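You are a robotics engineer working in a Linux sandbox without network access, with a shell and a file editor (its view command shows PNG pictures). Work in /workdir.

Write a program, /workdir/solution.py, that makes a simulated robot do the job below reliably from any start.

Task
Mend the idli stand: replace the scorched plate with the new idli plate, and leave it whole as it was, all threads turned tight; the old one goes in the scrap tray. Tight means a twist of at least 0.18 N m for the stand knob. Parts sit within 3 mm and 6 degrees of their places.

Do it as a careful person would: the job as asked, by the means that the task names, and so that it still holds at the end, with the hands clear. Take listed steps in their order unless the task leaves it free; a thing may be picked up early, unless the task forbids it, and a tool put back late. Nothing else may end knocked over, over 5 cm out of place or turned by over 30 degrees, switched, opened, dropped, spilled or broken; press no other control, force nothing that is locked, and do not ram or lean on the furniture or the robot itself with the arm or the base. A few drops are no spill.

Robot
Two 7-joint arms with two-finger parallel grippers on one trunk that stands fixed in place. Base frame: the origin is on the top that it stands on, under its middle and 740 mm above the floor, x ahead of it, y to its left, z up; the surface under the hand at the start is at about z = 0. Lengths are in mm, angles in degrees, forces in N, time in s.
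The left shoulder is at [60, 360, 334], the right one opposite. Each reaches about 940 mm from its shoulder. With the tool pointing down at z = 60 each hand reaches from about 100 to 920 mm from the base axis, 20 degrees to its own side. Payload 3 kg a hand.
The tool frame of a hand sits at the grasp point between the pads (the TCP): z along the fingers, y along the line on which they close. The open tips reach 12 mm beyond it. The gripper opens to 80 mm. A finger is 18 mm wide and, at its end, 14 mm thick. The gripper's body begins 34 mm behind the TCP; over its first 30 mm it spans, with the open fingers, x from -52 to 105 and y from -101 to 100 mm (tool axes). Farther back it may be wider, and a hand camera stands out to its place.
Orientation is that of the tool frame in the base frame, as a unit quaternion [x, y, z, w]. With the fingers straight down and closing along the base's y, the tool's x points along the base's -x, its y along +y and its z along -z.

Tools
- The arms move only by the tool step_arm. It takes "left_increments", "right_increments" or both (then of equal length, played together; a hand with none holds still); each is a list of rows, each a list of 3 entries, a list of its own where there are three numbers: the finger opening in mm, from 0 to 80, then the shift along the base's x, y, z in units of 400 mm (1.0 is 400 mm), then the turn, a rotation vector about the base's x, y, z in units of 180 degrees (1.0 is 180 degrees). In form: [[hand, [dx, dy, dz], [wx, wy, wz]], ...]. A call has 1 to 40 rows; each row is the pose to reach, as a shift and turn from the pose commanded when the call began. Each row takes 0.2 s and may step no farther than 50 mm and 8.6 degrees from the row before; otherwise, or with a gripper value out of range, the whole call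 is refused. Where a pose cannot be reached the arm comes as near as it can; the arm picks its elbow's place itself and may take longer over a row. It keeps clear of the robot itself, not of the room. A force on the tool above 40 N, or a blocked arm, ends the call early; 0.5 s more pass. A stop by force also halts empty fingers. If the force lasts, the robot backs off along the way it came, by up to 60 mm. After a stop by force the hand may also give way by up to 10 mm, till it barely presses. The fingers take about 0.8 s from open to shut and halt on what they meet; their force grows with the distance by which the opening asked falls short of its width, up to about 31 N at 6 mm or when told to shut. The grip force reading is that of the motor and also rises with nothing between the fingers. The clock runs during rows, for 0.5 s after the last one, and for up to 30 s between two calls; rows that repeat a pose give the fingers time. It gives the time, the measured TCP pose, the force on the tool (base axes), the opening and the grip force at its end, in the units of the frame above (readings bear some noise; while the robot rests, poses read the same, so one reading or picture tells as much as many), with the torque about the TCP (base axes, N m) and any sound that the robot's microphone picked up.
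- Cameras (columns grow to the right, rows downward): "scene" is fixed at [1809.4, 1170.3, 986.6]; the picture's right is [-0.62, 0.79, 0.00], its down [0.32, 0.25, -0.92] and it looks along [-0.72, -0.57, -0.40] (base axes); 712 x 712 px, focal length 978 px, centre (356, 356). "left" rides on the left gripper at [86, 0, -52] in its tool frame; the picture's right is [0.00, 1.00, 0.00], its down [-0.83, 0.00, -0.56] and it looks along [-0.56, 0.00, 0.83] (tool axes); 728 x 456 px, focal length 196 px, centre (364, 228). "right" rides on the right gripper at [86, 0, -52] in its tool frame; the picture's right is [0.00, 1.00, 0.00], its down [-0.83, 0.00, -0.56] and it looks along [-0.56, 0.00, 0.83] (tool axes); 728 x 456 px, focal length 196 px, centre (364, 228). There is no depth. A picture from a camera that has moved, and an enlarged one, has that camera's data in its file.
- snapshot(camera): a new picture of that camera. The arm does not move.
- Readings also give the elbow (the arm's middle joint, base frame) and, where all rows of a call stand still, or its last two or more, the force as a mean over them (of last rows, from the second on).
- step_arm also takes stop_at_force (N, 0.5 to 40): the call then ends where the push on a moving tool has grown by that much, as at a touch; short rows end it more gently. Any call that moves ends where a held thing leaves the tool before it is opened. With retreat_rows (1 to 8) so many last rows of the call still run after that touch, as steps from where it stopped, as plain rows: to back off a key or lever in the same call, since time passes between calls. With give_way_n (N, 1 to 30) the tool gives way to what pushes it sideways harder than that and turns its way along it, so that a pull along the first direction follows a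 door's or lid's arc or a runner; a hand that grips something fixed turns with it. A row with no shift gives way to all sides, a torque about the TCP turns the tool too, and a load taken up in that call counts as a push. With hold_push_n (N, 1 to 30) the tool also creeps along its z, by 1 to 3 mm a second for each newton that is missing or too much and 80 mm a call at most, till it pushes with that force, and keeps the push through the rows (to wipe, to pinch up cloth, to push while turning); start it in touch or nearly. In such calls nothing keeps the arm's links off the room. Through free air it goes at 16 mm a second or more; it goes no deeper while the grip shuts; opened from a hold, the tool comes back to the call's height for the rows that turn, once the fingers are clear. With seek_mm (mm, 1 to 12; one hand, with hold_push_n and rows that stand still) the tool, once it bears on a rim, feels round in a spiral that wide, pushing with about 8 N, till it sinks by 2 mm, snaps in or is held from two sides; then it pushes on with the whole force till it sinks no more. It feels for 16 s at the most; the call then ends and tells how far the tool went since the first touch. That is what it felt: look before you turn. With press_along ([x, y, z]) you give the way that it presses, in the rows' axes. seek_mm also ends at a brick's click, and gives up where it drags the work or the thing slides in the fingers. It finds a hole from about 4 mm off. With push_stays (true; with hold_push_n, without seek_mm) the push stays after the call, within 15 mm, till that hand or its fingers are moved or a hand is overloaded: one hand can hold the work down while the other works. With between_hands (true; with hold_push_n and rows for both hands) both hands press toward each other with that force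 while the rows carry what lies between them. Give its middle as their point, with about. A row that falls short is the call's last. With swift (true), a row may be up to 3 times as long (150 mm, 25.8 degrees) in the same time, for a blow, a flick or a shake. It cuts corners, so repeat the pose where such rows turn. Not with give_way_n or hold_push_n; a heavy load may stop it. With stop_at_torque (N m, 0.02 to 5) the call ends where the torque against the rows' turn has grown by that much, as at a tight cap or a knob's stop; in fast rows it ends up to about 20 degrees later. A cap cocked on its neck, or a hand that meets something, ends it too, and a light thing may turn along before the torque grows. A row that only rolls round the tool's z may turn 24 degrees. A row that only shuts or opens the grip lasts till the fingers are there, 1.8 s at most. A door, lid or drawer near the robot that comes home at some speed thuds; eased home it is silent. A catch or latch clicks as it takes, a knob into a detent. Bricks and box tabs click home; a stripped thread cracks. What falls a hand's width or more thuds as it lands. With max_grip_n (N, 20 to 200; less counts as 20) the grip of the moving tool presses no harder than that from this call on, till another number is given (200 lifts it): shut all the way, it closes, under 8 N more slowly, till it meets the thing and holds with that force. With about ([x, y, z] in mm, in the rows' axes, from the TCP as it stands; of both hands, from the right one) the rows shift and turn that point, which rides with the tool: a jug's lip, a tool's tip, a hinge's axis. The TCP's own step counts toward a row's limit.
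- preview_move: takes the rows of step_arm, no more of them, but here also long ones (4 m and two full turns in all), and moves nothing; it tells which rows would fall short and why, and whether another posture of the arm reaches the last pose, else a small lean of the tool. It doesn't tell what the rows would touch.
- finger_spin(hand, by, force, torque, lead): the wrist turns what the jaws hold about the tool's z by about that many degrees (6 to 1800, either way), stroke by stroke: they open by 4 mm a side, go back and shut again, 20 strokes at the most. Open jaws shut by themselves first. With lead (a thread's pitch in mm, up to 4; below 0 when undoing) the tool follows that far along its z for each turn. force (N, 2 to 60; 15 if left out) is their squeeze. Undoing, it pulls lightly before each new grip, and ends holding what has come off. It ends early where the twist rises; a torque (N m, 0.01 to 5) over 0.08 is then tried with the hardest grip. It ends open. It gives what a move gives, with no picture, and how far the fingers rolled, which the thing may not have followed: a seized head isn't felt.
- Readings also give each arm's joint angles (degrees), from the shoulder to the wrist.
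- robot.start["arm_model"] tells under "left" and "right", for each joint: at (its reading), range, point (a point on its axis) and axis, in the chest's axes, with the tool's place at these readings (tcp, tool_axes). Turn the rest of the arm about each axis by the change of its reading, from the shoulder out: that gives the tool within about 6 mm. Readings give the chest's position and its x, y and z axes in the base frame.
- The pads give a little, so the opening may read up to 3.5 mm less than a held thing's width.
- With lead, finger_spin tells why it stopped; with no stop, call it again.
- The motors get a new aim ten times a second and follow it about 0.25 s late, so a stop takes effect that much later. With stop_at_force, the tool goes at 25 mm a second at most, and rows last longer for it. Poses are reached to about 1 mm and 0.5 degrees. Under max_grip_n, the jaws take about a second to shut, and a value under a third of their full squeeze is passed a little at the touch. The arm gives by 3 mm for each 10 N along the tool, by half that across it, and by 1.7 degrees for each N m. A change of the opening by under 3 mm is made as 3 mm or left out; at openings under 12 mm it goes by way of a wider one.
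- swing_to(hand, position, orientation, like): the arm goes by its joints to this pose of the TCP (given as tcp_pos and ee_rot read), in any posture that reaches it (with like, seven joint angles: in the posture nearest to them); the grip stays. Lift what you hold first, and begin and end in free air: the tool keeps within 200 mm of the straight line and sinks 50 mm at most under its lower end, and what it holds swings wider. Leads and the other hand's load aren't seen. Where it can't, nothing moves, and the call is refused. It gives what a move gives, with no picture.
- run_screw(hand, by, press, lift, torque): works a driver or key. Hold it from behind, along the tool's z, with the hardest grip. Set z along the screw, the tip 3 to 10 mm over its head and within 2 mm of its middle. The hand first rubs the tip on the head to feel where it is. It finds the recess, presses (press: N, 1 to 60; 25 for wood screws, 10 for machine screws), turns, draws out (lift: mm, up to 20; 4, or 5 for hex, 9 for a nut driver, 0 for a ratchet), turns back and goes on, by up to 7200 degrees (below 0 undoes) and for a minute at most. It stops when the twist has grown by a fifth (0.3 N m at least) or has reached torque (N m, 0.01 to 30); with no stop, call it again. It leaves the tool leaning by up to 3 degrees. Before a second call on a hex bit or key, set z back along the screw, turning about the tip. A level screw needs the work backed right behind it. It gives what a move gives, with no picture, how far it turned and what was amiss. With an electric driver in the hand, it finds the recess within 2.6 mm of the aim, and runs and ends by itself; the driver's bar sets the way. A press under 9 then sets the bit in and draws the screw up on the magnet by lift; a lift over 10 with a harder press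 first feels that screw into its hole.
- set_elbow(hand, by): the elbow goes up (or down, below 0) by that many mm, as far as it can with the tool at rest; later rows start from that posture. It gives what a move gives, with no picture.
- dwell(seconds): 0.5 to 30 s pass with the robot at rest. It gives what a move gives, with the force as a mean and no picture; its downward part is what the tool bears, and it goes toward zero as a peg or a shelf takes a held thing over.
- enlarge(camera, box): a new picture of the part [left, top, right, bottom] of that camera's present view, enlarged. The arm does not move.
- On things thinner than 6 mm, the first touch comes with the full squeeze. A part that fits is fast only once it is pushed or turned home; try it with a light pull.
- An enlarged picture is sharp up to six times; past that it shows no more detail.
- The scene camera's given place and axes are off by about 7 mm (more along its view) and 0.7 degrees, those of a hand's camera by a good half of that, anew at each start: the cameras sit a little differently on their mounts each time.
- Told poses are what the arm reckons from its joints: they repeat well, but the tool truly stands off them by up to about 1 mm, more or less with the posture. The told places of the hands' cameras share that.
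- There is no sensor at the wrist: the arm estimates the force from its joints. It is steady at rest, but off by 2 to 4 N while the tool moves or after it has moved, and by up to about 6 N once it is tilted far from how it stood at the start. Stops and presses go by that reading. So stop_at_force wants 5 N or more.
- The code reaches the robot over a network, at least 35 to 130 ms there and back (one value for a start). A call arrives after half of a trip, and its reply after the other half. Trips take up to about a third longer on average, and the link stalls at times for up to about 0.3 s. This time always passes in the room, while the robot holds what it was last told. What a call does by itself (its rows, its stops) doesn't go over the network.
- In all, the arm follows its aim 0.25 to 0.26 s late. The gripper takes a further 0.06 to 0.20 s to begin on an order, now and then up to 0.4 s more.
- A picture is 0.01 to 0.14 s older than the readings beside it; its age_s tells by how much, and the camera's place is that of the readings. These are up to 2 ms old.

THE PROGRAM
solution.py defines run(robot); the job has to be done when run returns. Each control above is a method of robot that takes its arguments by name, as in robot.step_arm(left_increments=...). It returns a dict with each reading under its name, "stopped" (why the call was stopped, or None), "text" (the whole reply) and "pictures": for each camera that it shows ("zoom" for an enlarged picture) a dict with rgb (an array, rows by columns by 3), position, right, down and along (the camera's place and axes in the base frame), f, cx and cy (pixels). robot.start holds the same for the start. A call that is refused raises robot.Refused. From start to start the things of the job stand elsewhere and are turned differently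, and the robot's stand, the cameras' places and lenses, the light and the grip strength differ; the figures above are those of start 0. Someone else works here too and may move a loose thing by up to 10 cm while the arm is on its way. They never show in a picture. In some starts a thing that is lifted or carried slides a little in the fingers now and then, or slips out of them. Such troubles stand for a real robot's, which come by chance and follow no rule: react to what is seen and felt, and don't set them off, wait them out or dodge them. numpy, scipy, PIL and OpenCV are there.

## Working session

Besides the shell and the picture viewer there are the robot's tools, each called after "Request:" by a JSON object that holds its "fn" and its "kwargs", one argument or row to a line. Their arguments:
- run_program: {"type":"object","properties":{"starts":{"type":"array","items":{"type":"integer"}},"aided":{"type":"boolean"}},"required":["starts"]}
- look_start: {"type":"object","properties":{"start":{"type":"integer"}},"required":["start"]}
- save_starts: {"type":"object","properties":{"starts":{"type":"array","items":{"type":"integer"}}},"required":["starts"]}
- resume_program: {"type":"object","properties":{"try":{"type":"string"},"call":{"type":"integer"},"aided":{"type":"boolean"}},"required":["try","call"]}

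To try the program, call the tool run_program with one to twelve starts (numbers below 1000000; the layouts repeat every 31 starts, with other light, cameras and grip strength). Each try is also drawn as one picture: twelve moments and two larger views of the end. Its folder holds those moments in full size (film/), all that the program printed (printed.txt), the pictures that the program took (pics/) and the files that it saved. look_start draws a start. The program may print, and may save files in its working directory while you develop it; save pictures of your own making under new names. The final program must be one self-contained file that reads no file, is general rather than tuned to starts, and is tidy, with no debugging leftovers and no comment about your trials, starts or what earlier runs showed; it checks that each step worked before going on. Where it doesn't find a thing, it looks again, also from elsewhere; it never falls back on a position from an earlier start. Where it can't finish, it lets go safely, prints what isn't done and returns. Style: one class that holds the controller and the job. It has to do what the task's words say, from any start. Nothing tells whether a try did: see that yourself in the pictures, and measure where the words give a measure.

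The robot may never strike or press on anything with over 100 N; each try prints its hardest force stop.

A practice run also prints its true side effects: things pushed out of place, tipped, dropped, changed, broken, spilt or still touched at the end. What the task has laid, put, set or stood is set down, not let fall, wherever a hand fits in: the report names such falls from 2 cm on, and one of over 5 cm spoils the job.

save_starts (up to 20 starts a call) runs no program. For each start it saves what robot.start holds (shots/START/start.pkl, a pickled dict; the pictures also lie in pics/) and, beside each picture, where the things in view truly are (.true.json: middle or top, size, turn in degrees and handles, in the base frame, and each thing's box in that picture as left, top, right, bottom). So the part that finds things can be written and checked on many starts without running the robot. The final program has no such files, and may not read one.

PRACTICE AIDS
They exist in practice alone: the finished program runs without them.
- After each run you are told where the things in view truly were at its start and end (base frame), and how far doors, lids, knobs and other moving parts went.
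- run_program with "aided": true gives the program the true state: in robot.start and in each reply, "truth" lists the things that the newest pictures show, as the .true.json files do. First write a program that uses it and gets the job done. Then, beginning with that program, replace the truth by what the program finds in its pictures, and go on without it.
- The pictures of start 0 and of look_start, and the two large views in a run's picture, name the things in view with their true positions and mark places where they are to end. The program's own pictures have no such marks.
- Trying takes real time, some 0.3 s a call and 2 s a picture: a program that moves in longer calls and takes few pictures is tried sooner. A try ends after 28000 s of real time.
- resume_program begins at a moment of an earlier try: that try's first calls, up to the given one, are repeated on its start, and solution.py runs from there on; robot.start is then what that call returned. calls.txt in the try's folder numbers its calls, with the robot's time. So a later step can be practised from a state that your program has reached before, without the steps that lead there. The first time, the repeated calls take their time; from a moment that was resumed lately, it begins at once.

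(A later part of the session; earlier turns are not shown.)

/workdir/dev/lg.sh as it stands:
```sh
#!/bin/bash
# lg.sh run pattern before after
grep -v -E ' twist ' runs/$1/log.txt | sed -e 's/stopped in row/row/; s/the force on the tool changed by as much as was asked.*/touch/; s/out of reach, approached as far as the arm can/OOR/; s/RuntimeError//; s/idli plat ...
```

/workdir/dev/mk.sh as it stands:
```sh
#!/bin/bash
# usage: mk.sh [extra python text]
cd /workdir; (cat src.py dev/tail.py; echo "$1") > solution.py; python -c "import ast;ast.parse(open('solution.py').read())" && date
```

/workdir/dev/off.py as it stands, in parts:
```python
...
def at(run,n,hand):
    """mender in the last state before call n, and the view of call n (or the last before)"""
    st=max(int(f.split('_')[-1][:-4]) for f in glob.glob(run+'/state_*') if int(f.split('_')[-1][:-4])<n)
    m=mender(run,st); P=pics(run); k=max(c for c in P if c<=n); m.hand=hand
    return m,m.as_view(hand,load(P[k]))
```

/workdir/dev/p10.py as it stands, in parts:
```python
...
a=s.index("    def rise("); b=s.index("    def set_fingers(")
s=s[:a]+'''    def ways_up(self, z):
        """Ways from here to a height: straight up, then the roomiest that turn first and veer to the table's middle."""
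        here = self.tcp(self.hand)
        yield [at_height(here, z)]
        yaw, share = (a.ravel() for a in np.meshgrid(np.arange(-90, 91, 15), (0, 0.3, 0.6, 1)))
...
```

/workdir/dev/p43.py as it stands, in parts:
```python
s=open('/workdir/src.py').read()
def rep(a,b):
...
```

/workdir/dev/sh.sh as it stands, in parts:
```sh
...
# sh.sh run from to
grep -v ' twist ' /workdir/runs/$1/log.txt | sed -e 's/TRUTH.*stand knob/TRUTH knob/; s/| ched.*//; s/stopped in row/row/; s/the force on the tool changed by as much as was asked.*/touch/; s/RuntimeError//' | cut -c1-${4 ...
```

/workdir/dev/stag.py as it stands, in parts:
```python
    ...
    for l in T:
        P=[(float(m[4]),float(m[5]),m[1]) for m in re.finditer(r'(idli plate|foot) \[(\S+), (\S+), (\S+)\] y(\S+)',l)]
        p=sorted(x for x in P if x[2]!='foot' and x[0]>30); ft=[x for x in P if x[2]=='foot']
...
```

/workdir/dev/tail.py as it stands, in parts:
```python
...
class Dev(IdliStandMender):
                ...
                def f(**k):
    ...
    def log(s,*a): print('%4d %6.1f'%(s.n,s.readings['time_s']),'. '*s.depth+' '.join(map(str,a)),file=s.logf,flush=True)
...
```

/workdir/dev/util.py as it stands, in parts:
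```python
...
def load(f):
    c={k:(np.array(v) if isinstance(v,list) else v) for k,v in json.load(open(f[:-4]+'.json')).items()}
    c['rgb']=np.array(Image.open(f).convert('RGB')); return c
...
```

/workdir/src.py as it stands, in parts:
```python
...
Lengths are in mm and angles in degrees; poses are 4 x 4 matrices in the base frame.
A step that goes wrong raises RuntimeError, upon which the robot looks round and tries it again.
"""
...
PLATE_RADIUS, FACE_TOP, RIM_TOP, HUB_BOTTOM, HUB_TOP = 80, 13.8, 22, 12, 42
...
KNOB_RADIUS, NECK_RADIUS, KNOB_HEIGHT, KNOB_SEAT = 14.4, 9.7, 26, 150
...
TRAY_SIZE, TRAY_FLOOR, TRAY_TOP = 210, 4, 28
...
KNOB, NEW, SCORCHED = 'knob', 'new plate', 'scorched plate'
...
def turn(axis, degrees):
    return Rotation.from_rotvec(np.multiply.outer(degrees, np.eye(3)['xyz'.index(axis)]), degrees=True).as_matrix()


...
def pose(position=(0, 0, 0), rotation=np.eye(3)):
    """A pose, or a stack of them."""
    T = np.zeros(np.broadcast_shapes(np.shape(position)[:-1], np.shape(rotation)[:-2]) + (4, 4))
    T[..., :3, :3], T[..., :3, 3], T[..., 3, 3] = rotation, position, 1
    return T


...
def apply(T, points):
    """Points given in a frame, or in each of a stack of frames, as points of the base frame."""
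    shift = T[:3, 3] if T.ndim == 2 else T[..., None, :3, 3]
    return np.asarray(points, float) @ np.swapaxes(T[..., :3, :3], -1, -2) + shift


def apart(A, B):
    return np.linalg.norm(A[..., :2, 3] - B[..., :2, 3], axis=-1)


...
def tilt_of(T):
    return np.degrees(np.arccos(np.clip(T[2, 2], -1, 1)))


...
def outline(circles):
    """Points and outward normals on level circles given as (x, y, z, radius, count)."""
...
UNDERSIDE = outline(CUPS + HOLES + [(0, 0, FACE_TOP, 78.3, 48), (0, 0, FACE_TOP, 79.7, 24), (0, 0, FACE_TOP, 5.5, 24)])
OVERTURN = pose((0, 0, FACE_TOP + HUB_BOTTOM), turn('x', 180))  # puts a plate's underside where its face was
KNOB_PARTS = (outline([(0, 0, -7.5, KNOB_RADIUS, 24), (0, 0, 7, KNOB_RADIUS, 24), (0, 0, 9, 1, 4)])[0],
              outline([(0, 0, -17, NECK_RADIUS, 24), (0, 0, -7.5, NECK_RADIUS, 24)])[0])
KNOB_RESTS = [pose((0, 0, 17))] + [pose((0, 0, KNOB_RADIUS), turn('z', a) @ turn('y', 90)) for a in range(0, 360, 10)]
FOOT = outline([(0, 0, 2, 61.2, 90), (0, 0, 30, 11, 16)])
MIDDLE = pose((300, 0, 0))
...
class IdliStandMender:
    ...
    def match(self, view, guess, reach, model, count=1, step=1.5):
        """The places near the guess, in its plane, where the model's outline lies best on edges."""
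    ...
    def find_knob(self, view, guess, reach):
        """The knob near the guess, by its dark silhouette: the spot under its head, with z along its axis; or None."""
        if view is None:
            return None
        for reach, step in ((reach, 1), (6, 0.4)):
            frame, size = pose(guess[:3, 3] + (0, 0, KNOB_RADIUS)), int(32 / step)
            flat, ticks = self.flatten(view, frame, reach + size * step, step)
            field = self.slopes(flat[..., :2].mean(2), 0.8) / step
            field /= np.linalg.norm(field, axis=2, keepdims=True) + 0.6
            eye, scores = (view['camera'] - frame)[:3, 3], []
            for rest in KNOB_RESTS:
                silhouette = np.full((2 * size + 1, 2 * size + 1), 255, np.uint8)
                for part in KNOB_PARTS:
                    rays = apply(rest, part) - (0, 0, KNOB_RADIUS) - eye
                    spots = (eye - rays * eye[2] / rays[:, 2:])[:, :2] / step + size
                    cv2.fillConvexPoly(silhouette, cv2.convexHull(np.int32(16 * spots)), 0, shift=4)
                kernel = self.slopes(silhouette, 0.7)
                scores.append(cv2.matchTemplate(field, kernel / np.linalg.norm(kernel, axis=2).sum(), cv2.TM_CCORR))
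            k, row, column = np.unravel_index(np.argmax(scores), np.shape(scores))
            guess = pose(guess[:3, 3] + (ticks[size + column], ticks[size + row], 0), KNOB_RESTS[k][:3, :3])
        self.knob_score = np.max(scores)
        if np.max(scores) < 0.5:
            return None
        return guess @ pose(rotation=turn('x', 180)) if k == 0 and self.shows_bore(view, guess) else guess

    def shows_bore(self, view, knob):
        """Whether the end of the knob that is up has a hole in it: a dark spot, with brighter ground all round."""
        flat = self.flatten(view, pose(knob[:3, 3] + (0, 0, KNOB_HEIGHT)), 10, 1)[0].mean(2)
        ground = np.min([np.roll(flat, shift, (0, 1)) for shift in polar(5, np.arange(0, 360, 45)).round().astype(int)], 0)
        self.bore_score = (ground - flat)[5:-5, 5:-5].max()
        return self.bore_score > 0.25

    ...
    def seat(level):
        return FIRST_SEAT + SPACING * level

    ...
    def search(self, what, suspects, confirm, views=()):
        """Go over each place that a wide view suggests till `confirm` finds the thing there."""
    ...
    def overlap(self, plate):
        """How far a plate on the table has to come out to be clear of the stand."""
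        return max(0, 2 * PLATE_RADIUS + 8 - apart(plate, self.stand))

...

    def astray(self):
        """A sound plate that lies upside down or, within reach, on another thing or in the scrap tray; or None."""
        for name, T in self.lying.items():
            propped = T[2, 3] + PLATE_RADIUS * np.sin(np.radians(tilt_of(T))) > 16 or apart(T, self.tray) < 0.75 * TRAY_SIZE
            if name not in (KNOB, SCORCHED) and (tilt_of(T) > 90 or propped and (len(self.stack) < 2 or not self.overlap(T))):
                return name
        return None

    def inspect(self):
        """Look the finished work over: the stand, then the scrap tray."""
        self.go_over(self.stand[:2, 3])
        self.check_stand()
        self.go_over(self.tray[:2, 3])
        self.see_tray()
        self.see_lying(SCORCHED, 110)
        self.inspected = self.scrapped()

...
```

```bash
cd /workdir; grep -v ' twist ' runs/045_start108/log.txt | sed -e 's/idli plate/p/g; s/stand //g; s/ t0//g; s/| knob[^|]*//; s/stopped in row/row/; s/the force on the tool changed by as much as was asked.*/touch/; s/RuntimeError//' | cut -c1-250 | awk '$1>=290 && $1<=470'
```

```text
 294  490.8 . see_lying l plate 3 25 -> <549.3 430.1 0.1 y29.7.1> q0.95
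 295  490.8 TRUTH foot [334, 159, 82] y-122 | p [410, 223, 21] y-100 | p [335, 158, 69] y-60 | p [549, 431, 21] y-120 | p [330, 461, 21] y-60 | ched plate [334, 160, 39] y-124
 295  490.8 > unstack
 301  502.3 . set_out l -> (<334.4 158.2 90.0 y-15.0 t138.0>,<130.0 130.0 39.0 y-15.0 t138.0>) [ 38 -25  16 161  30  81  20]
 305  506.2 . see_l -> 2 <334.5 157.8 47.8 y-29.8.0> False q0.92
 310  514.3 . grip_top l -> None <336.2 157.4 86.4 y-15.1 t138.1> 20.2 27.6
 313  522.6 . see_held l -> <-24.2 -0.8 29.9 y11.0 t138.1> q0.63 <334.1 157.4 181.2 y-29.8.1>
 316  527.4 . see_held l -> <-24.1 -0.4 29.9 y11.1 t138.1> q0.61 <130.5 129.9 181.8 y-29.8.1>
 318  535.9 . STOP step_arm left [132.5, 130.1, 38.3] F [-0.4, 1.0, 3.9] M [0.0, -0.01, 0.13] w 20.2 row 7 (left hand): touch
 323  542.9 . see_lying l plate 2 25 -> <130.2 130.4 -0.2 y-29.3.1> q0.93
 324  542.9 TRUTH foot [334, 159, 82] y-122 | p [410, 223, 21] y-100 | p [131, 131, 21] y-59 | p [549, 431, 21] y-120 | p [330, 461, 21] y-60 | ched plate [334, 159, 39] y-124
 324  542.9 > shift new plate
 330  553.1 . set_out l -> (<411.8 219.3 48.5 y60.0 t138.0>,<660.0 250.0 39.0 y120.0 t138.0>) [  1  13   5 124  68  34  70]
 334  557.4 . see_lying l new plate 110 -> <409.4 222.6 0.3 y-69.9.1> q0.67
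 337  560.5 . see_lying l new plate 20 -> <409.6 222.6 -0.2 y-70.0.0> q0.66
 344  569.2 . close_on l new plate (19,24) -> None <411.0 224.9 37.4 y59.8 t137.9> 21.6 28.0
 349  578.4 . see_held l -> <-29.0 -0.1 22.9 y151.1 t123.1> q0.16 <466.9 275.4 183.4 y-75.8 t14.8>
 352  583.8 . see_held l -> <-29.2 0.2 23.0 y151.0 t123.5> q0.59 <659.4 249.3 183.0 y-15.5.3>
 353  583.8 . STOP step_arm left [659.1, 252.8, 79.7] F [-3.2, -0.9, -2.2] M [-0.05, -0.26, 0.45] w 20.2 row 22 (left hand): touch
 354  591.1 . STOP step_arm left [658.9, 252.6, 78.8] F [-2.9, -0.4, -3.1] M [-0.07, -0.17, 0.4] w 20.2 row 3 (left hand): touch
 355  592.4 . STOP step_arm left [659.2, 252.3, 78.5] F [-3.5, -0.7, -1.7] M [-0.06, -0.12, 0.42] w 20.2 row 4 (left hand): touch
 355  593.9 . ! shift ('something is under what the left hand is setting down') at ['shift', 'lay_plate', 'set_down'] <659.2 252.3 78.5 y119.1 t123.4> 20.2
 355  593.9 > recover
 356  593.9 . STOP step_arm left [660.0, 250.9, 76.2] F [-3.4, -1.1, -3.6] M [-0.15, -0.19, 0.33] w 20.2 row 3 (left hand): touch
 357  595.2 . STOP step_arm left [660.2, 250.2, 71.6] F [-3.8, -0.8, -2.9] M [-0.12, -0.21, 0.41] w 20.2 row 3 (left hand): touch
 358  596.7 . STOP step_arm left [660.8, 251.4, 62.1] F [-2.9, -0.4, -2.9] M [-0.02, -0.24, 0.36] w 20.2 row 3 (left hand): touch
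 359  598.2 . STOP step_arm left [660.0, 249.8, 58.0] F [-3.7, -1.0, 0.5] M [0.29, -0.18, 0.45] w 20.2 row 2 (left hand): touch
 361  600.5 . STOP step_arm left [659.9, 249.9, 57.4] F [-3.1, -1.9, 0.5] M [0.32, -0.22, 0.4] w 20.2 row 3 (left hand): touch
 370  613.3 . see_l -> None <334.5 157.8 47.8 y-29.8.0> False q0.13
 370  613.3 . > search_stand
 375  623.4 . . see_l -> None <334.5 157.8 47.8 y-29.8.0> False q0.14
 378  631.1 . . see_l -> None <334.5 157.8 47.8 y-29.8.0> False q0.19
 386  653.1 . . see_r -> None <334.5 157.8 47.8 y-29.8.0> False q0.13
 389  660.9 . . see_r -> None <334.5 157.8 47.8 y-29.8.0> False q0.12
 397  681.6 . . see_l -> None <334.5 157.8 47.8 y-29.8.0> False q0.18
 405  702.1 . . see_r -> 1 <512.5 195.4 15.1 y-4.9 t1.5> True q0.46
 405  702.1 . > search_plate
 414  725.0 TRUTH foot [689, 166, 82] y-70 | p [662, 250, 28] y-61 t12 | p [131, 131, 21] y-59 | p [549, 431, 21] y-120 | p [330, 461, 21] y-60 | ched plate [513, 195, 21] y-95 t180
 414  725.0 > shift new plate
 418  734.0 . set_out l -> (<658.2 251.3 48.7 y45.0 t138.0>,<240.0 280.0 39.0 y15.0 t138.0>) [ -1 -28  10 164  18  85  12]
 422  739.1 . see_lying l new plate 110 -> <665.7 247.1 7.2 y-30.0 t11.6> q0.72
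 425  743.0 . see_lying l new plate 20 -> <665.5 246.9 7.4 y-30.0 t11.6> q0.89
 433  752.8 . close_on l new plate (19,24) -> None <659.4 251.8 46.2 y44.4 t139.9> 21.6 28.5
 438  759.0 . see_held l -> <-25.1 -0.6 30.4 y69.6 t138.6> q0.70 <671.3 248.6 180.0 y-29.7.4>
 441  765.8 . see_held l -> <-25.2 -0.8 30.4 y69.5 t138.6> q0.67 <240.5 279.6 180.4 y-59.3.2>
 443  774.1 . STOP step_arm left [241.5, 281.6, 39.1] F [-2.6, 0.1, -3.1] M [-0.21, 0.15, 0.4] w 21.6 row 7 (left hand): touch
 448  781.3 . see_lying l new plate 25 -> <240.2 281.2 -0.0 y-58.9.1> q0.94
 449  781.3 TRUTH foot [689, 166, 82] y-70 | p [240, 282, 21] y-89 | p [131, 131, 21] y-59 | p [549, 431, 21] y-120 | p [330, 461, 21] y-60 | ched plate [513, 195, 21] y-95 t180
 449  781.3 > unstack
 455  789.8 . set_out l -> (<512.8 195.3 60.0 y75.0 t138.0>,<187.8 -124.0 43.0 y45.0 t138.0>) [ 51   0  17 142  67  42  60]
 459  795.4 . see_l -> 1 <512.8 194.5 16.6 y-4.7.4> True q0.51
 468  808.0 . ! unstack ('the fingers missed the hub') at ['unstack', 'fetch_from_stand', 'grip_top'] <513.5 195.8 66.7 y74.9 t137.9> 0.0
 468  808.0 > recover
```

View /workdir/runs/045_start108/film.png

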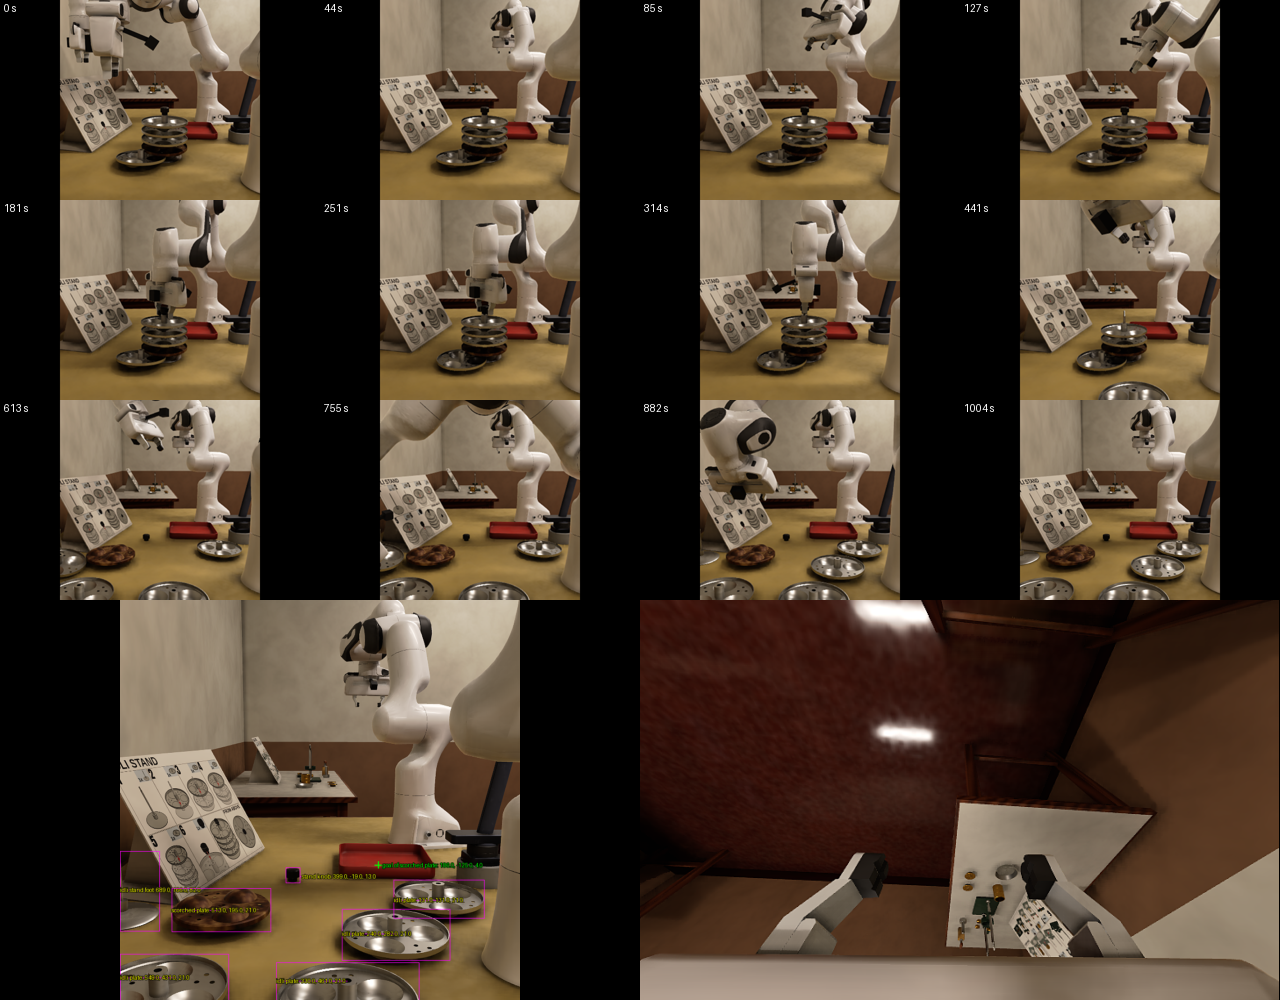

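```bash
cd /workdir; cat > dev/t2.py <<'E'
import sys; sys.path.insert(0,'/workdir/dev')
from off import *
seen={}
for run in sorted(glob.glob('/workdir/runs/0[34]*')):
    S=int(run.split('start')[1]); sts=sorted(int(f[-7:-4]) for f in glob.glob(run+'/state_*'))
    if len(sts)<2 or sts[0]!=0: continue
    st=pickle.load(open(run+'/state_%03d.pkl'%sts[1],'rb'))
    if NEW not in st['lying']: continue
    T=st['lying'][NEW]; d=apart(T,st['stand'])
    if d<175:
        rim=apply(T,outline([(0,0,HUB_BOTTOM,80,72)])[0]); k=np.linalg.norm(rim[:,:2]-st['stand'][:2,3],axis=1).argmin()
        seen.setdefault(S%31,[]).append('S%d d%.0f z%.1f t%.1f edge %.1f'%(S,d,T[2,3],tilt_of(T),rim[k,2]))
for k in sorted(seen): print(k,seen[k][-2:])
E
python dev/t2.py; grep -l '> shift' runs/03[3-9]*/log.txt runs/04*/log.txt | tr '\n' ' '
```

```text
runs/033_start75/log.txt runs/037_start90/log.txt runs/037_start91/log.txt runs/044_start106/log.txt runs/044_start121/log.txt runs/044_start90/log.txt runs/045_start104/log.txt runs/045_start108/log.txt Traceback (most recent call last):
  File "/workdir/dev/t2.py", line 7, in <module>
    st=pickle.load(open(run+'/state_%03d.pkl'%sts[1],'rb'))
                   ~~~~^^^^^^^^^^^^^^^^^^^^^^^^^^^^^^^^^^^
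FileNotFoundError: [Errno 2] No such file or directory: '/workdir/runs/034_start65/state_008.pkl'
```

```bash
cd /workdir; dev/lg.sh 045_start110 'held thing left' 6 26 330 | sed -e 's/TRUTH.*| knob/TRUTH knob/; s/| ched.*//' | cut -c1-200; echo; dev/lg.sh 045_start93 'passed its limit' 8 14 330 | sed -e 's/ t0//g' | cut -c1-250
```

```text
 542  802.9 > put_knob_on
 551  822.2 . set_out r -> (<229.4 150.4 17.0 y-0.0 t180.0>,<383.1 274.3 167.0 y-0.0 t180.0>) [63 35  0 84  0 61 63]
 552  822.2 . see_r -> 4 <383.8 274.5 106.9 y1.1 t0.1> False q0.88
 555  825.7 . see_lying r knob 110 -> <229.8 150.0 0.0 y-0.0 t0.0> k0.79 b0.02
 558  828.5 . see_lying r knob 20 -> <229.2 150.0 0.0 y-0.0 t0.0> k0.79 b0.03
 565  837.1 . close_on r knob (23,36) -> None <229.0 149.4 16.9 y0.1 t180.0> 28.9 39.8
 566  837.1 . STOP step_arm right [228.8, 149.2, 115.6] F [0.3, -0.4, 0.5] M [-0.04, 0.09, -0.04] w 0.0 row 8 (right hand): the held thing left the tool; the commanded pose is now the measured one {}
 566  839.2 . ! put_knob_on ('the right hand row 8 (right hand): the held thing left the tool; the commanded pose is now the measured one') at ['put_knob_on', 'fetch_knob', 'lift', 'move'] <228.8 149.
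 566  839.2 > recover
 575  853.3 . see_r -> 4 <383.6 274.3 107.1 y1.1 t0.1> False q0.87
 575  853.3 . > search_knob
 585  872.9 TRUTH knob [159, 79, 13] y-111 t180 
 585  872.9 > right_knob
 592  893.3 . set_out r -> (<158.1 79.5 17.0 y180.0 t150.0>,<260.0 110.0 17.0 y180.0 t130.0>) [ 82   4  -4 137 -68  53 -50]
 596  898.2 . see_lying r knob 110 -> <162.1 78.9 0.0 y-180.0 t180.0> k0.67 b2.05
 599  901.2 . see_lying r knob 20 -> <164.7 77.9 0.0 y-10.0 t90.0> k0.61 b2.05
 599  901.2 . ! right_knob ('the knob has been moved') at ['right_knob', 'fetch_knob', 'check_lying'] <162.0 78.9 106.6 y179.6 t150.0> 79.8
 599  901.2 > recover
 608  910.7 . see_r -> 4 <383.5 274.5 107.3 y1.1 t0.2> False q0.88
 609  910.7 TRUTH knob [159, 79, 13] y-111 t180 
 609  910.7 > right_knob
 613  917.6 . set_out r -> (<164.7 77.9 17.0 y170.0 t150.0>,<270.0 120.0 17.0 y170.0 t130.0>) [ 83   9  -3 131 -61  60 -49]
 617  922.5 . see_lying r knob 110 -> <162.3 77.9 0.0 y-180.0 t180.0> k0.67 b1.98
 617  922.5 . ! right_knob ('the knob has been moved') at ['right_knob', 'fetch_knob', 'check_lying'] <164.4 78.6 219.9 y170.2 t150.3> 79.8
 617  922.5 > recover
 626  931.3 . see_r -> 4 <383.5 274.6 107.4 y1.1 t0.1> False q0.88
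 627  931.3 TRUTH knob [159, 79, 13] y-111 t180 
 627  931.3 > right_knob
 631  938.4 . set_out r -> (<162.3 77.9 17.0 y-120.0 t150.0>,<250.0 150.0 17.0 y-165.0 t130.0>) [ 71   6   8 136 -80  45 -53]
 635  943.7 . see_lying r knob 110 -> <160.9 81.9 0.0 y-180.0 t180.0> k0.69 b1.32
 638  946.5 . see_lying r knob 20 -> <162.3 83.5 0.0 y50.0 t90.0> k0.60 b1.32
 638  946.5 . ! right_knob ('the knob has been moved') at ['right_knob', 'fetch_knob', 'check_lying'] <160.5 81.8 107.0 y-119.7 t150.0> 79.8
 638  946.5 > recover

 350  545.2 . see_lying r scorched plate 25 -> <194.8 123.7 4.1 y-46.1.1> q0.97
 351  545.2 TRUTH foot [369, -166, 82] y43 | p [221, -155, 21] y91 | p [240, -480, 21] y133 | p [400, 260, 21] y103 | p [391, -370, 21] y107 | knob [390, 40, 13] y122 | ched plate [195, 124, 25] y44
 351  545.2 > restack
 357  553.5 . set_out r -> (<220.5 -156.2 42.6 y105.0 t138.0>,<369.1 -166.1 63.0 y56.6 t138.0>) [ 51   3 -12 132 -12  85 -13]
 358  553.5 . see_r -> 0 <369.1 -166.4 0.0 y-0.0.0> False q0.77
 361  557.2 . see_lying r new plate 110 -> <220.1 -155.2 -0.1 y0.9.3> q0.62
 364  560.0 . see_lying r new plate 20 -> <220.4 -155.1 0.2 y0.8.0> q0.83
 369  566.3 . close_on r new plate (19,24) -> None <220.0 -153.4 40.5 y105.0 t138.1> 21.5 28.8
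 370  566.3 . STOP step_arm right [221.0, -153.2, 56.9] F [-3.5, 0.9, 1.0] M [0.08, -0.1, 0.5] w 0.0 row 5 (right hand): the force on the tool passed its limit at 42 N (the readings are from after the {}
 370  566.3 . EXTRA {'stops so far': '1, the hardest at 42 N'}
 371  568.2 . EXTRA {'stops so far': '1, the hardest at 42 N'}
 372  570.5 . EXTRA {'stops so far': '1, the hardest at 42 N'}
 372  571.6 . ! restack ('the plate has slipped out') at ['restack', '_h', 'see_held'] <219.7 -153.2 220.1 y105.0 t138.1> 0.0
 372  571.6 > recover
 373  571.6 . EXTRA {'stops so far': '1, the hardest at 42 N'}
 375  572.9 . EXTRA {'stops so far': '1, the hardest at 42 N'}
 376  573.7 . EXTRA {'stops so far': '1, the hardest at 42 N'}
 378  574.7 . EXTRA {'stops so far': '1, the hardest at 42 N'}
 379  577.1 . EXTRA {'stops so far': '1, the hardest at 42 N'}
 380  579.0 . EXTRA {'stops so far': '1, the hardest at 42 N'}
 381  580.1 . see_r -> 0 <369.2 -166.4 0.0 y-0.0.0> False q0.91
 381  580.1 . > search_plate
 382  580.1 . . EXTRA {'stops so far': '1, the hardest at 42 N'}
```

```bash
cd /workdir; sed -i 's/sts=sorted(int(f\[-7:-4\]) for f in glob.glob(run+.\/state_\*.))/sts=sorted(int(f.split("_")[-1][:-4]) for f in glob.glob(run+"\/state_*"))/' dev/t2.py; python dev/t2.py
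cp src.py dev/src_v7.py
cat > dev/p44.py <<'E'
s=open('/workdir/src.py').read()
def rep(a,b):
    global s
    assert s.count(a)==1,(s.count(a),a)
    s=s.replace(a,b)
rep('''KNOB_RESTS = [pose((0, 0, 17))] + [pose((0, 0, KNOB_RADIUS), turn('z', a) @ turn('y', 90)) for a in range(0, 360, 10)]
''','''KNOB_RESTS = ([pose((0, 0, 17)), pose((0, 0, 9), turn('x', 180))]  # upright, upside down, and on its side
              + [pose((0, 0, KNOB_RADIUS), turn('z', a) @ turn('y', 90)) for a in range(0, 360, 10)])
''')
rep('''        return guess @ pose(rotation=turn('x', 180)) if k == 0 and self.shows_bore(view, guess) else guess
''','''        return guess if k > 1 else pose(guess[:3, 3], turn('x', 180 * self.shows_bore(view, guess)))
''')
open('/workdir/src.py','w').write(s)
E
python dev/p44.py
cat > dev/t3.py <<'E'
import sys; sys.path.insert(0,'/workdir/dev')
from off import *
from multiprocessing import Pool
def job(run):
    out=[]
    L=open(run+'/log.txt').read().split('\n')
    if not os.path.exists(run+'/start.pkl') or not os.path.exists(run+'/state_000.pkl'): return out
    for i,l in enumerate(L):
        g=re.match(r' *(\d+) .* see_lying (\w) knob (\d+) -> <(\S+) (\S+) (\S+) y(\S+) t(\S+)>',l)
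        if not g: continue
        near=[(abs(j-i),re.search(r'knob \[(\S+), (\S+), (\S+)\] y\S+ t(\d+)',L[j])) for j in range(max(0,i-14),min(len(L),i+6)) if 'TRUTH' in L[j]]
        x,y=float(g[4]),float(g[5])
        near=[(d,t) for d,t in near if t and np.hypot(float(t[1])-x,float(t[2])-y)<15]
        if not near: continue
        t=min(near,key=lambda a:a[0])[1]
        if float(t[4])<20 and hash((run,i))%3: continue
        try: m,v=at(run,int(g[1]),{'l':'left','r':'right'}[g[2]])
        except Exception as e: continue
        T=m.find_knob(v,pose((x+3,y-3,float(g[6]))),20)
        if T is None: out.append((run[-11:],g[1],'None',t[4])); continue
        err=np.hypot(T[0,3]-float(t[1]),T[1,3]-float(t[2]))
        out.append((run[-11:],g[1],round(tilt_of(T)),int(t[4]),round(err,1),round(float(m.knob_score),2),'was',g[8]))
    return out
if __name__=='__main__':
    R=sum(Pool(8).map(job,sorted(glob.glob('/workdir/runs/0[2-4]*'))),[])
    print(len(R))
    for r in R:
        if r[2]=='None' or abs(r[2]-r[3])>40 or r[3]>20 or r[4]>2.5: print(*r)
E
python dev/t3.py
```

```text
0 ['S93 d151 z0.6 t0.2 edge 12.6']
1 ['S94 d99 z0.6 t0.2 edge 12.8']
2 ['S95 d115 z3.2 t5.1 edge 8.9', 'S95 d115 z3.4 t5.0 edge 9.2']
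7 ['S100 d129 z3.0 t3.5 edge 10.3']
13 ['S75 d166 z40.7 t179.7 edge 28.5', 'S106 d166 z40.7 t179.5 edge 28.2']
14 ['S76 d174 z0.4 t0.3 edge 12.8', 'S107 d175 z1.6 t0.3 edge 13.4']
15 ['S108 d103 z6.8 t6.8 edge 12.5']
16 ['S78 d167 z-0.2 t0.1 edge 11.9', 'S109 d167 z0.4 t0.2 edge 12.5']
17 ['S110 d131 z2.1 t2.8 edge 10.2']
18 ['S111 d160 z0.2 t0.1 edge 12.0']
20 ['S82 d140 z-0.2 t0.1 edge 11.9', 'S113 d140 z1.1 t0.5 edge 13.8']
21 ['S83 d162 z0.7 t0.1 edge 12.5', 'S114 d164 z0.7 t0.5 edge 12.0']
22 ['S84 d148 z0.6 t0.1 edge 12.5', 'S115 d148 z0.6 t0.2 edge 12.5']
23 ['S85 d154 z2.0 t0.2 edge 14.1', 'S116 d155 z0.5 t0.1 edge 12.5']
28 ['S121 d125 z7.9 t12.4 edge 9.3', 'S90 d125 z7.9 t12.3 edge 9.3']
29 ['S91 d169 z0.9 t0.4 edge 13.0']
72
024_start30 581 90 90 4.3 0.62 was 0.0
024_start30 584 90 90 3.6 0.74 was 0.0
024_start30 615 90 90 4.3 0.6 was 0.0
024_start30 618 90 90 3.8 0.74 was 0.0
024_start30 651 90 90 4.2 0.6 was 0.0
024_start30 654 90 90 3.8 0.74 was 0.0
024_start30 687 90 90 4.0 0.64 was 0.0
024_start30 690 90 90 3.6 0.74 was 0.0
45_start110 596 180 180 0.5 0.71 was 180.0
45_start110 599 180 180 1.4 0.81 was 90.0
45_start110 617 180 180 0.4 0.74 was 180.0
45_start110 635 180 180 0.1 0.73 was 180.0
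45_start110 638 180 180 1.1 0.79 was 90.0
45_start110 656 180 180 0.1 0.75 was 180.0
45_start110 674 180 180 0.5 0.72 was 180.0
45_start110 677 180 180 0.7 0.78 was 90.0
45_start110 695 180 180 0.4 0.75 was 180.0
```

```bash
cd /workdir; cat > dev/p45.py <<'E'
s=open('/workdir/src.py').read()
def rep(a,b):
    global s
    assert s.count(a)==1,(s.count(a),a)
    s=s.replace(a,b)
a=s.index('    def astray(self):'); b=s.index('    def inspect(self):')
s=s[:a]+'''    def is_propped(self, plate):
        """Whether a loose plate rests on another thing; one that is wedged under the stack is best left there."""
        rim = apply(plate, RIM_UNDERSIDE)
        if self.overlap(plate):
            nearest = np.linalg.norm(rim[:, :2] - self.stand[:2, 3], axis=1).argmin()
            return rim[nearest, 2] > self.seat(max(len(self.stack) - 1, 0)) + HUB_BOTTOM
        return rim[:, 2].max() > TRAY_TOP or apart(plate, self.tray) < 0.75 * TRAY_SIZE

    def astray(self):
        """A sound plate that lies upside down, on another thing or in the scrap tray; or None."""
        return next((name for name, T in self.lying.items()
                     if name not in (KNOB, SCORCHED) and (tilt_of(T) > 90 or self.is_propped(T))), None)

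'''+s[b:]
rep('''OVERTURN = pose(''','''RIM_UNDERSIDE = outline([(0, 0, HUB_BOTTOM, PLATE_RADIUS, 24)])[0]
OVERTURN = pose(''')
open('/workdir/src.py','w').write(s)
E
python dev/p45.py; grep -E 'twist|TRUTH|> |knob_h' runs/045_start115/log.txt | sed -e 's/| idli plate.*| stand knob/knob/; s/| ched.*//' | cut -c1-130 | tail -42; cat dev/tw.py | head -30
```

```text
 644  934.4 . see_stand l -> 4 <390.3 385.4 108.0 y34.2 t0.2> False q0.68
 644  934.4 . twist l -> (0.02,0.04) <391.8 386.1 169.4 y179.7 t179.7> 28.9 37.7
 650  943.5 . see_stand l -> 4 <389.9 384.6 108.0 y34.3 t0.2> False q0.64
 650  943.5 . twist l -> (0.10,0.10) <391.2 385.6 169.4 y179.2 t180.0> 28.9 37.6
 656  952.7 . see_stand l -> 4 <390.0 385.3 108.0 y34.4 t0.1> False q0.67
 656  952.7 . twist l -> (0.05,0.10) <391.7 385.9 169.1 y179.7 t179.5> 29.6 38.1
 662  962.5 . see_stand l -> 4 <390.2 385.1 108.1 y34.3 t0.2> False q0.66
 662  962.5 . twist l -> (0.13,0.20) <391.3 385.9 168.2 y179.7 t179.7> 30.0 38.1
 668  971.9 . see_stand l -> 4 <390.3 385.3 108.0 y34.1 t0.1> False q0.67
 668  971.9 . twist l -> (0.12,0.16) <391.5 385.8 168.0 y179.8 t179.6> 30.0 38.1
 674  981.0 . see_stand l -> 4 <390.2 385.3 108.1 y34.1 t0.2> False q0.66
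 674  981.0 . twist l -> (0.07,0.19) <392.4 386.0 167.3 y179.8 t179.9> 29.6 38.0
 680  990.3 . see_stand l -> 4 <390.2 384.7 108.1 y33.8 t0.1> False q0.63
 680  990.3 . twist l -> (0.28,0.16) <391.2 385.4 167.1 y179.9 t179.7> 28.9 38.5
 686  998.5 . see_stand l -> 4 <391.4 385.4 108.3 y34.1 t0.1> False q0.68
 686  998.5 . twist l -> (0.30,0.22) <391.5 387.3 166.4 y-67.6 t179.8> 28.9 37.5
 690 1003.0 . see_stand l -> 4 <391.4 385.4 107.9 y34.0 t0.1> False q0.63
 690 1003.0 . twist l -> (0.07,0.15) <391.8 387.4 166.3 y-75.0 t179.9> 28.9 38.0
 694 1007.6 . see_stand l -> 4 <391.5 385.3 108.1 y33.8 t0.1> False q0.68
 694 1007.6 . twist l -> (0.28,0.22) <392.0 387.4 166.2 y-82.5 t179.9> 28.9 38.3
 698 1012.0 . see_stand l -> 4 <391.5 385.4 108.1 y33.5 t0.1> False q0.64
 698 1012.0 . twist l -> (0.28,0.21) <392.3 387.3 165.9 y-90.0 t179.9> 28.9 38.3
 702 1016.5 . see_stand l -> 4 <391.3 385.1 108.0 y33.4 t0.2> False q0.68
 702 1016.5 . twist l -> (0.13,0.21) <392.4 387.2 165.8 y-97.4 t179.9> 28.5 38.2
 706 1021.0 . see_stand l -> 4 <391.2 385.2 108.0 y33.2 t0.2> False q0.66
 706 1021.0 . twist l -> (0.12,0.20) <392.5 387.1 165.8 y-104.8 t179.9> 28.5 38.2
 710 1025.5 . see_stand l -> 4 <391.4 385.5 108.0 y33.0 t0.1> False q0.64
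 710 1025.5 . twist l -> (0.20,0.29) <392.6 387.0 165.7 y-112.2 t179.9> 28.5 37.7
 714 1030.0 . see_stand l -> 4 <391.5 385.2 108.0 y32.7 t0.1> False q0.64
 714 1030.0 . twist l -> (0.36,0.28) <392.9 386.7 165.9 y-119.8 t179.9> 28.5 37.8
 718 1034.5 . see_stand l -> 4 <391.3 385.4 107.9 y32.3 t0.1> False q0.63
 718 1034.5 . twist l -> (0.34,0.41) <392.8 386.6 165.8 y-127.2 t179.9> 28.5 38.0
 722 1039.0 . see_stand l -> 4 <391.3 385.3 107.9 y31.9 t0.2> False q0.62
 722 1039.0 . twist l -> (0.42,0.57) <392.8 386.6 165.8 y-134.5 t179.7> 28.5 37.9
 726 1043.5 . see_stand l -> 4 <391.3 385.2 108.0 y29.2 t0.2> False q0.67
 726 1043.5 . twist l -> (2.74,0.56) <393.1 386.4 165.7 y-141.9 t179.7> 28.5 38.5
 727 1043.5 . see_knob_height l -> 148.50
 732 1048.4 TRUTH stand foot [393, 386, 82] y-60 t0 knob [393, 386, 163] y74 t0 
 732 1048.4 > inspect
 737 1056.2 . see_stand l -> 4 <392.0 385.6 108.1 y29.2 t0.4> False q0.91
 741 1060.5 . see_lying l scorched plate 110 -> <344.7 -2.0 4.8 y-25.1 t0.0> q0.79
 742 1060.5 TRUTH stand foot [393, 386, 82] y-60 t0 knob [393, 386, 163] y74 t0 
import re,glob,sys
for f in sorted(glob.glob('runs/0[2-9]*/log.txt')):
    L=open(f).read().split('\n')
    pr=open(f.replace('log','printed')).read()
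    m=re.search(r'about ([\d.]+) N m',pr)
    T=[l for l in L if 'TRUTH' in l and 'knob' in l and 'foot' in l]
    if not m or not T: continue
    def rel(l):
        k=re.search(r'knob \[[^\]]*\] y(-?\d+)',l); ft=re.search(r'foot \[[^\]]*\] y(-?\d+)',l)
        return (int(k.group(1))-int(ft.group(1))+180)%360-180
    i=max(i for i,l in enumerate(L) if '> tighten' in l)
    tw=[re.search(r'-> \(([-\d.]+),([-\d.]+)\)',l).groups() for l in L[i:] if ' twist ' in l]
    on=[l for l in L[:i] if 'TRUTH' in l and 'knob' in l and 'foot' in l]
    print(f.split('/')[1],'set on',rel(on[-1]) if on else None,'end',rel(T[-1]),'twist',m.group(1),'run %.2f'%sorted(float(t[1]) for t in tw)[len(tw)//3],' '.join('%.0f/%s'%(float(a),b) for a,b in tw[-9:]))
```

```bash
cd /workdir; dev/mk.sh "MOST_TROUBLES=6"
```

```text
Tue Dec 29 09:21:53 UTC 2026
```

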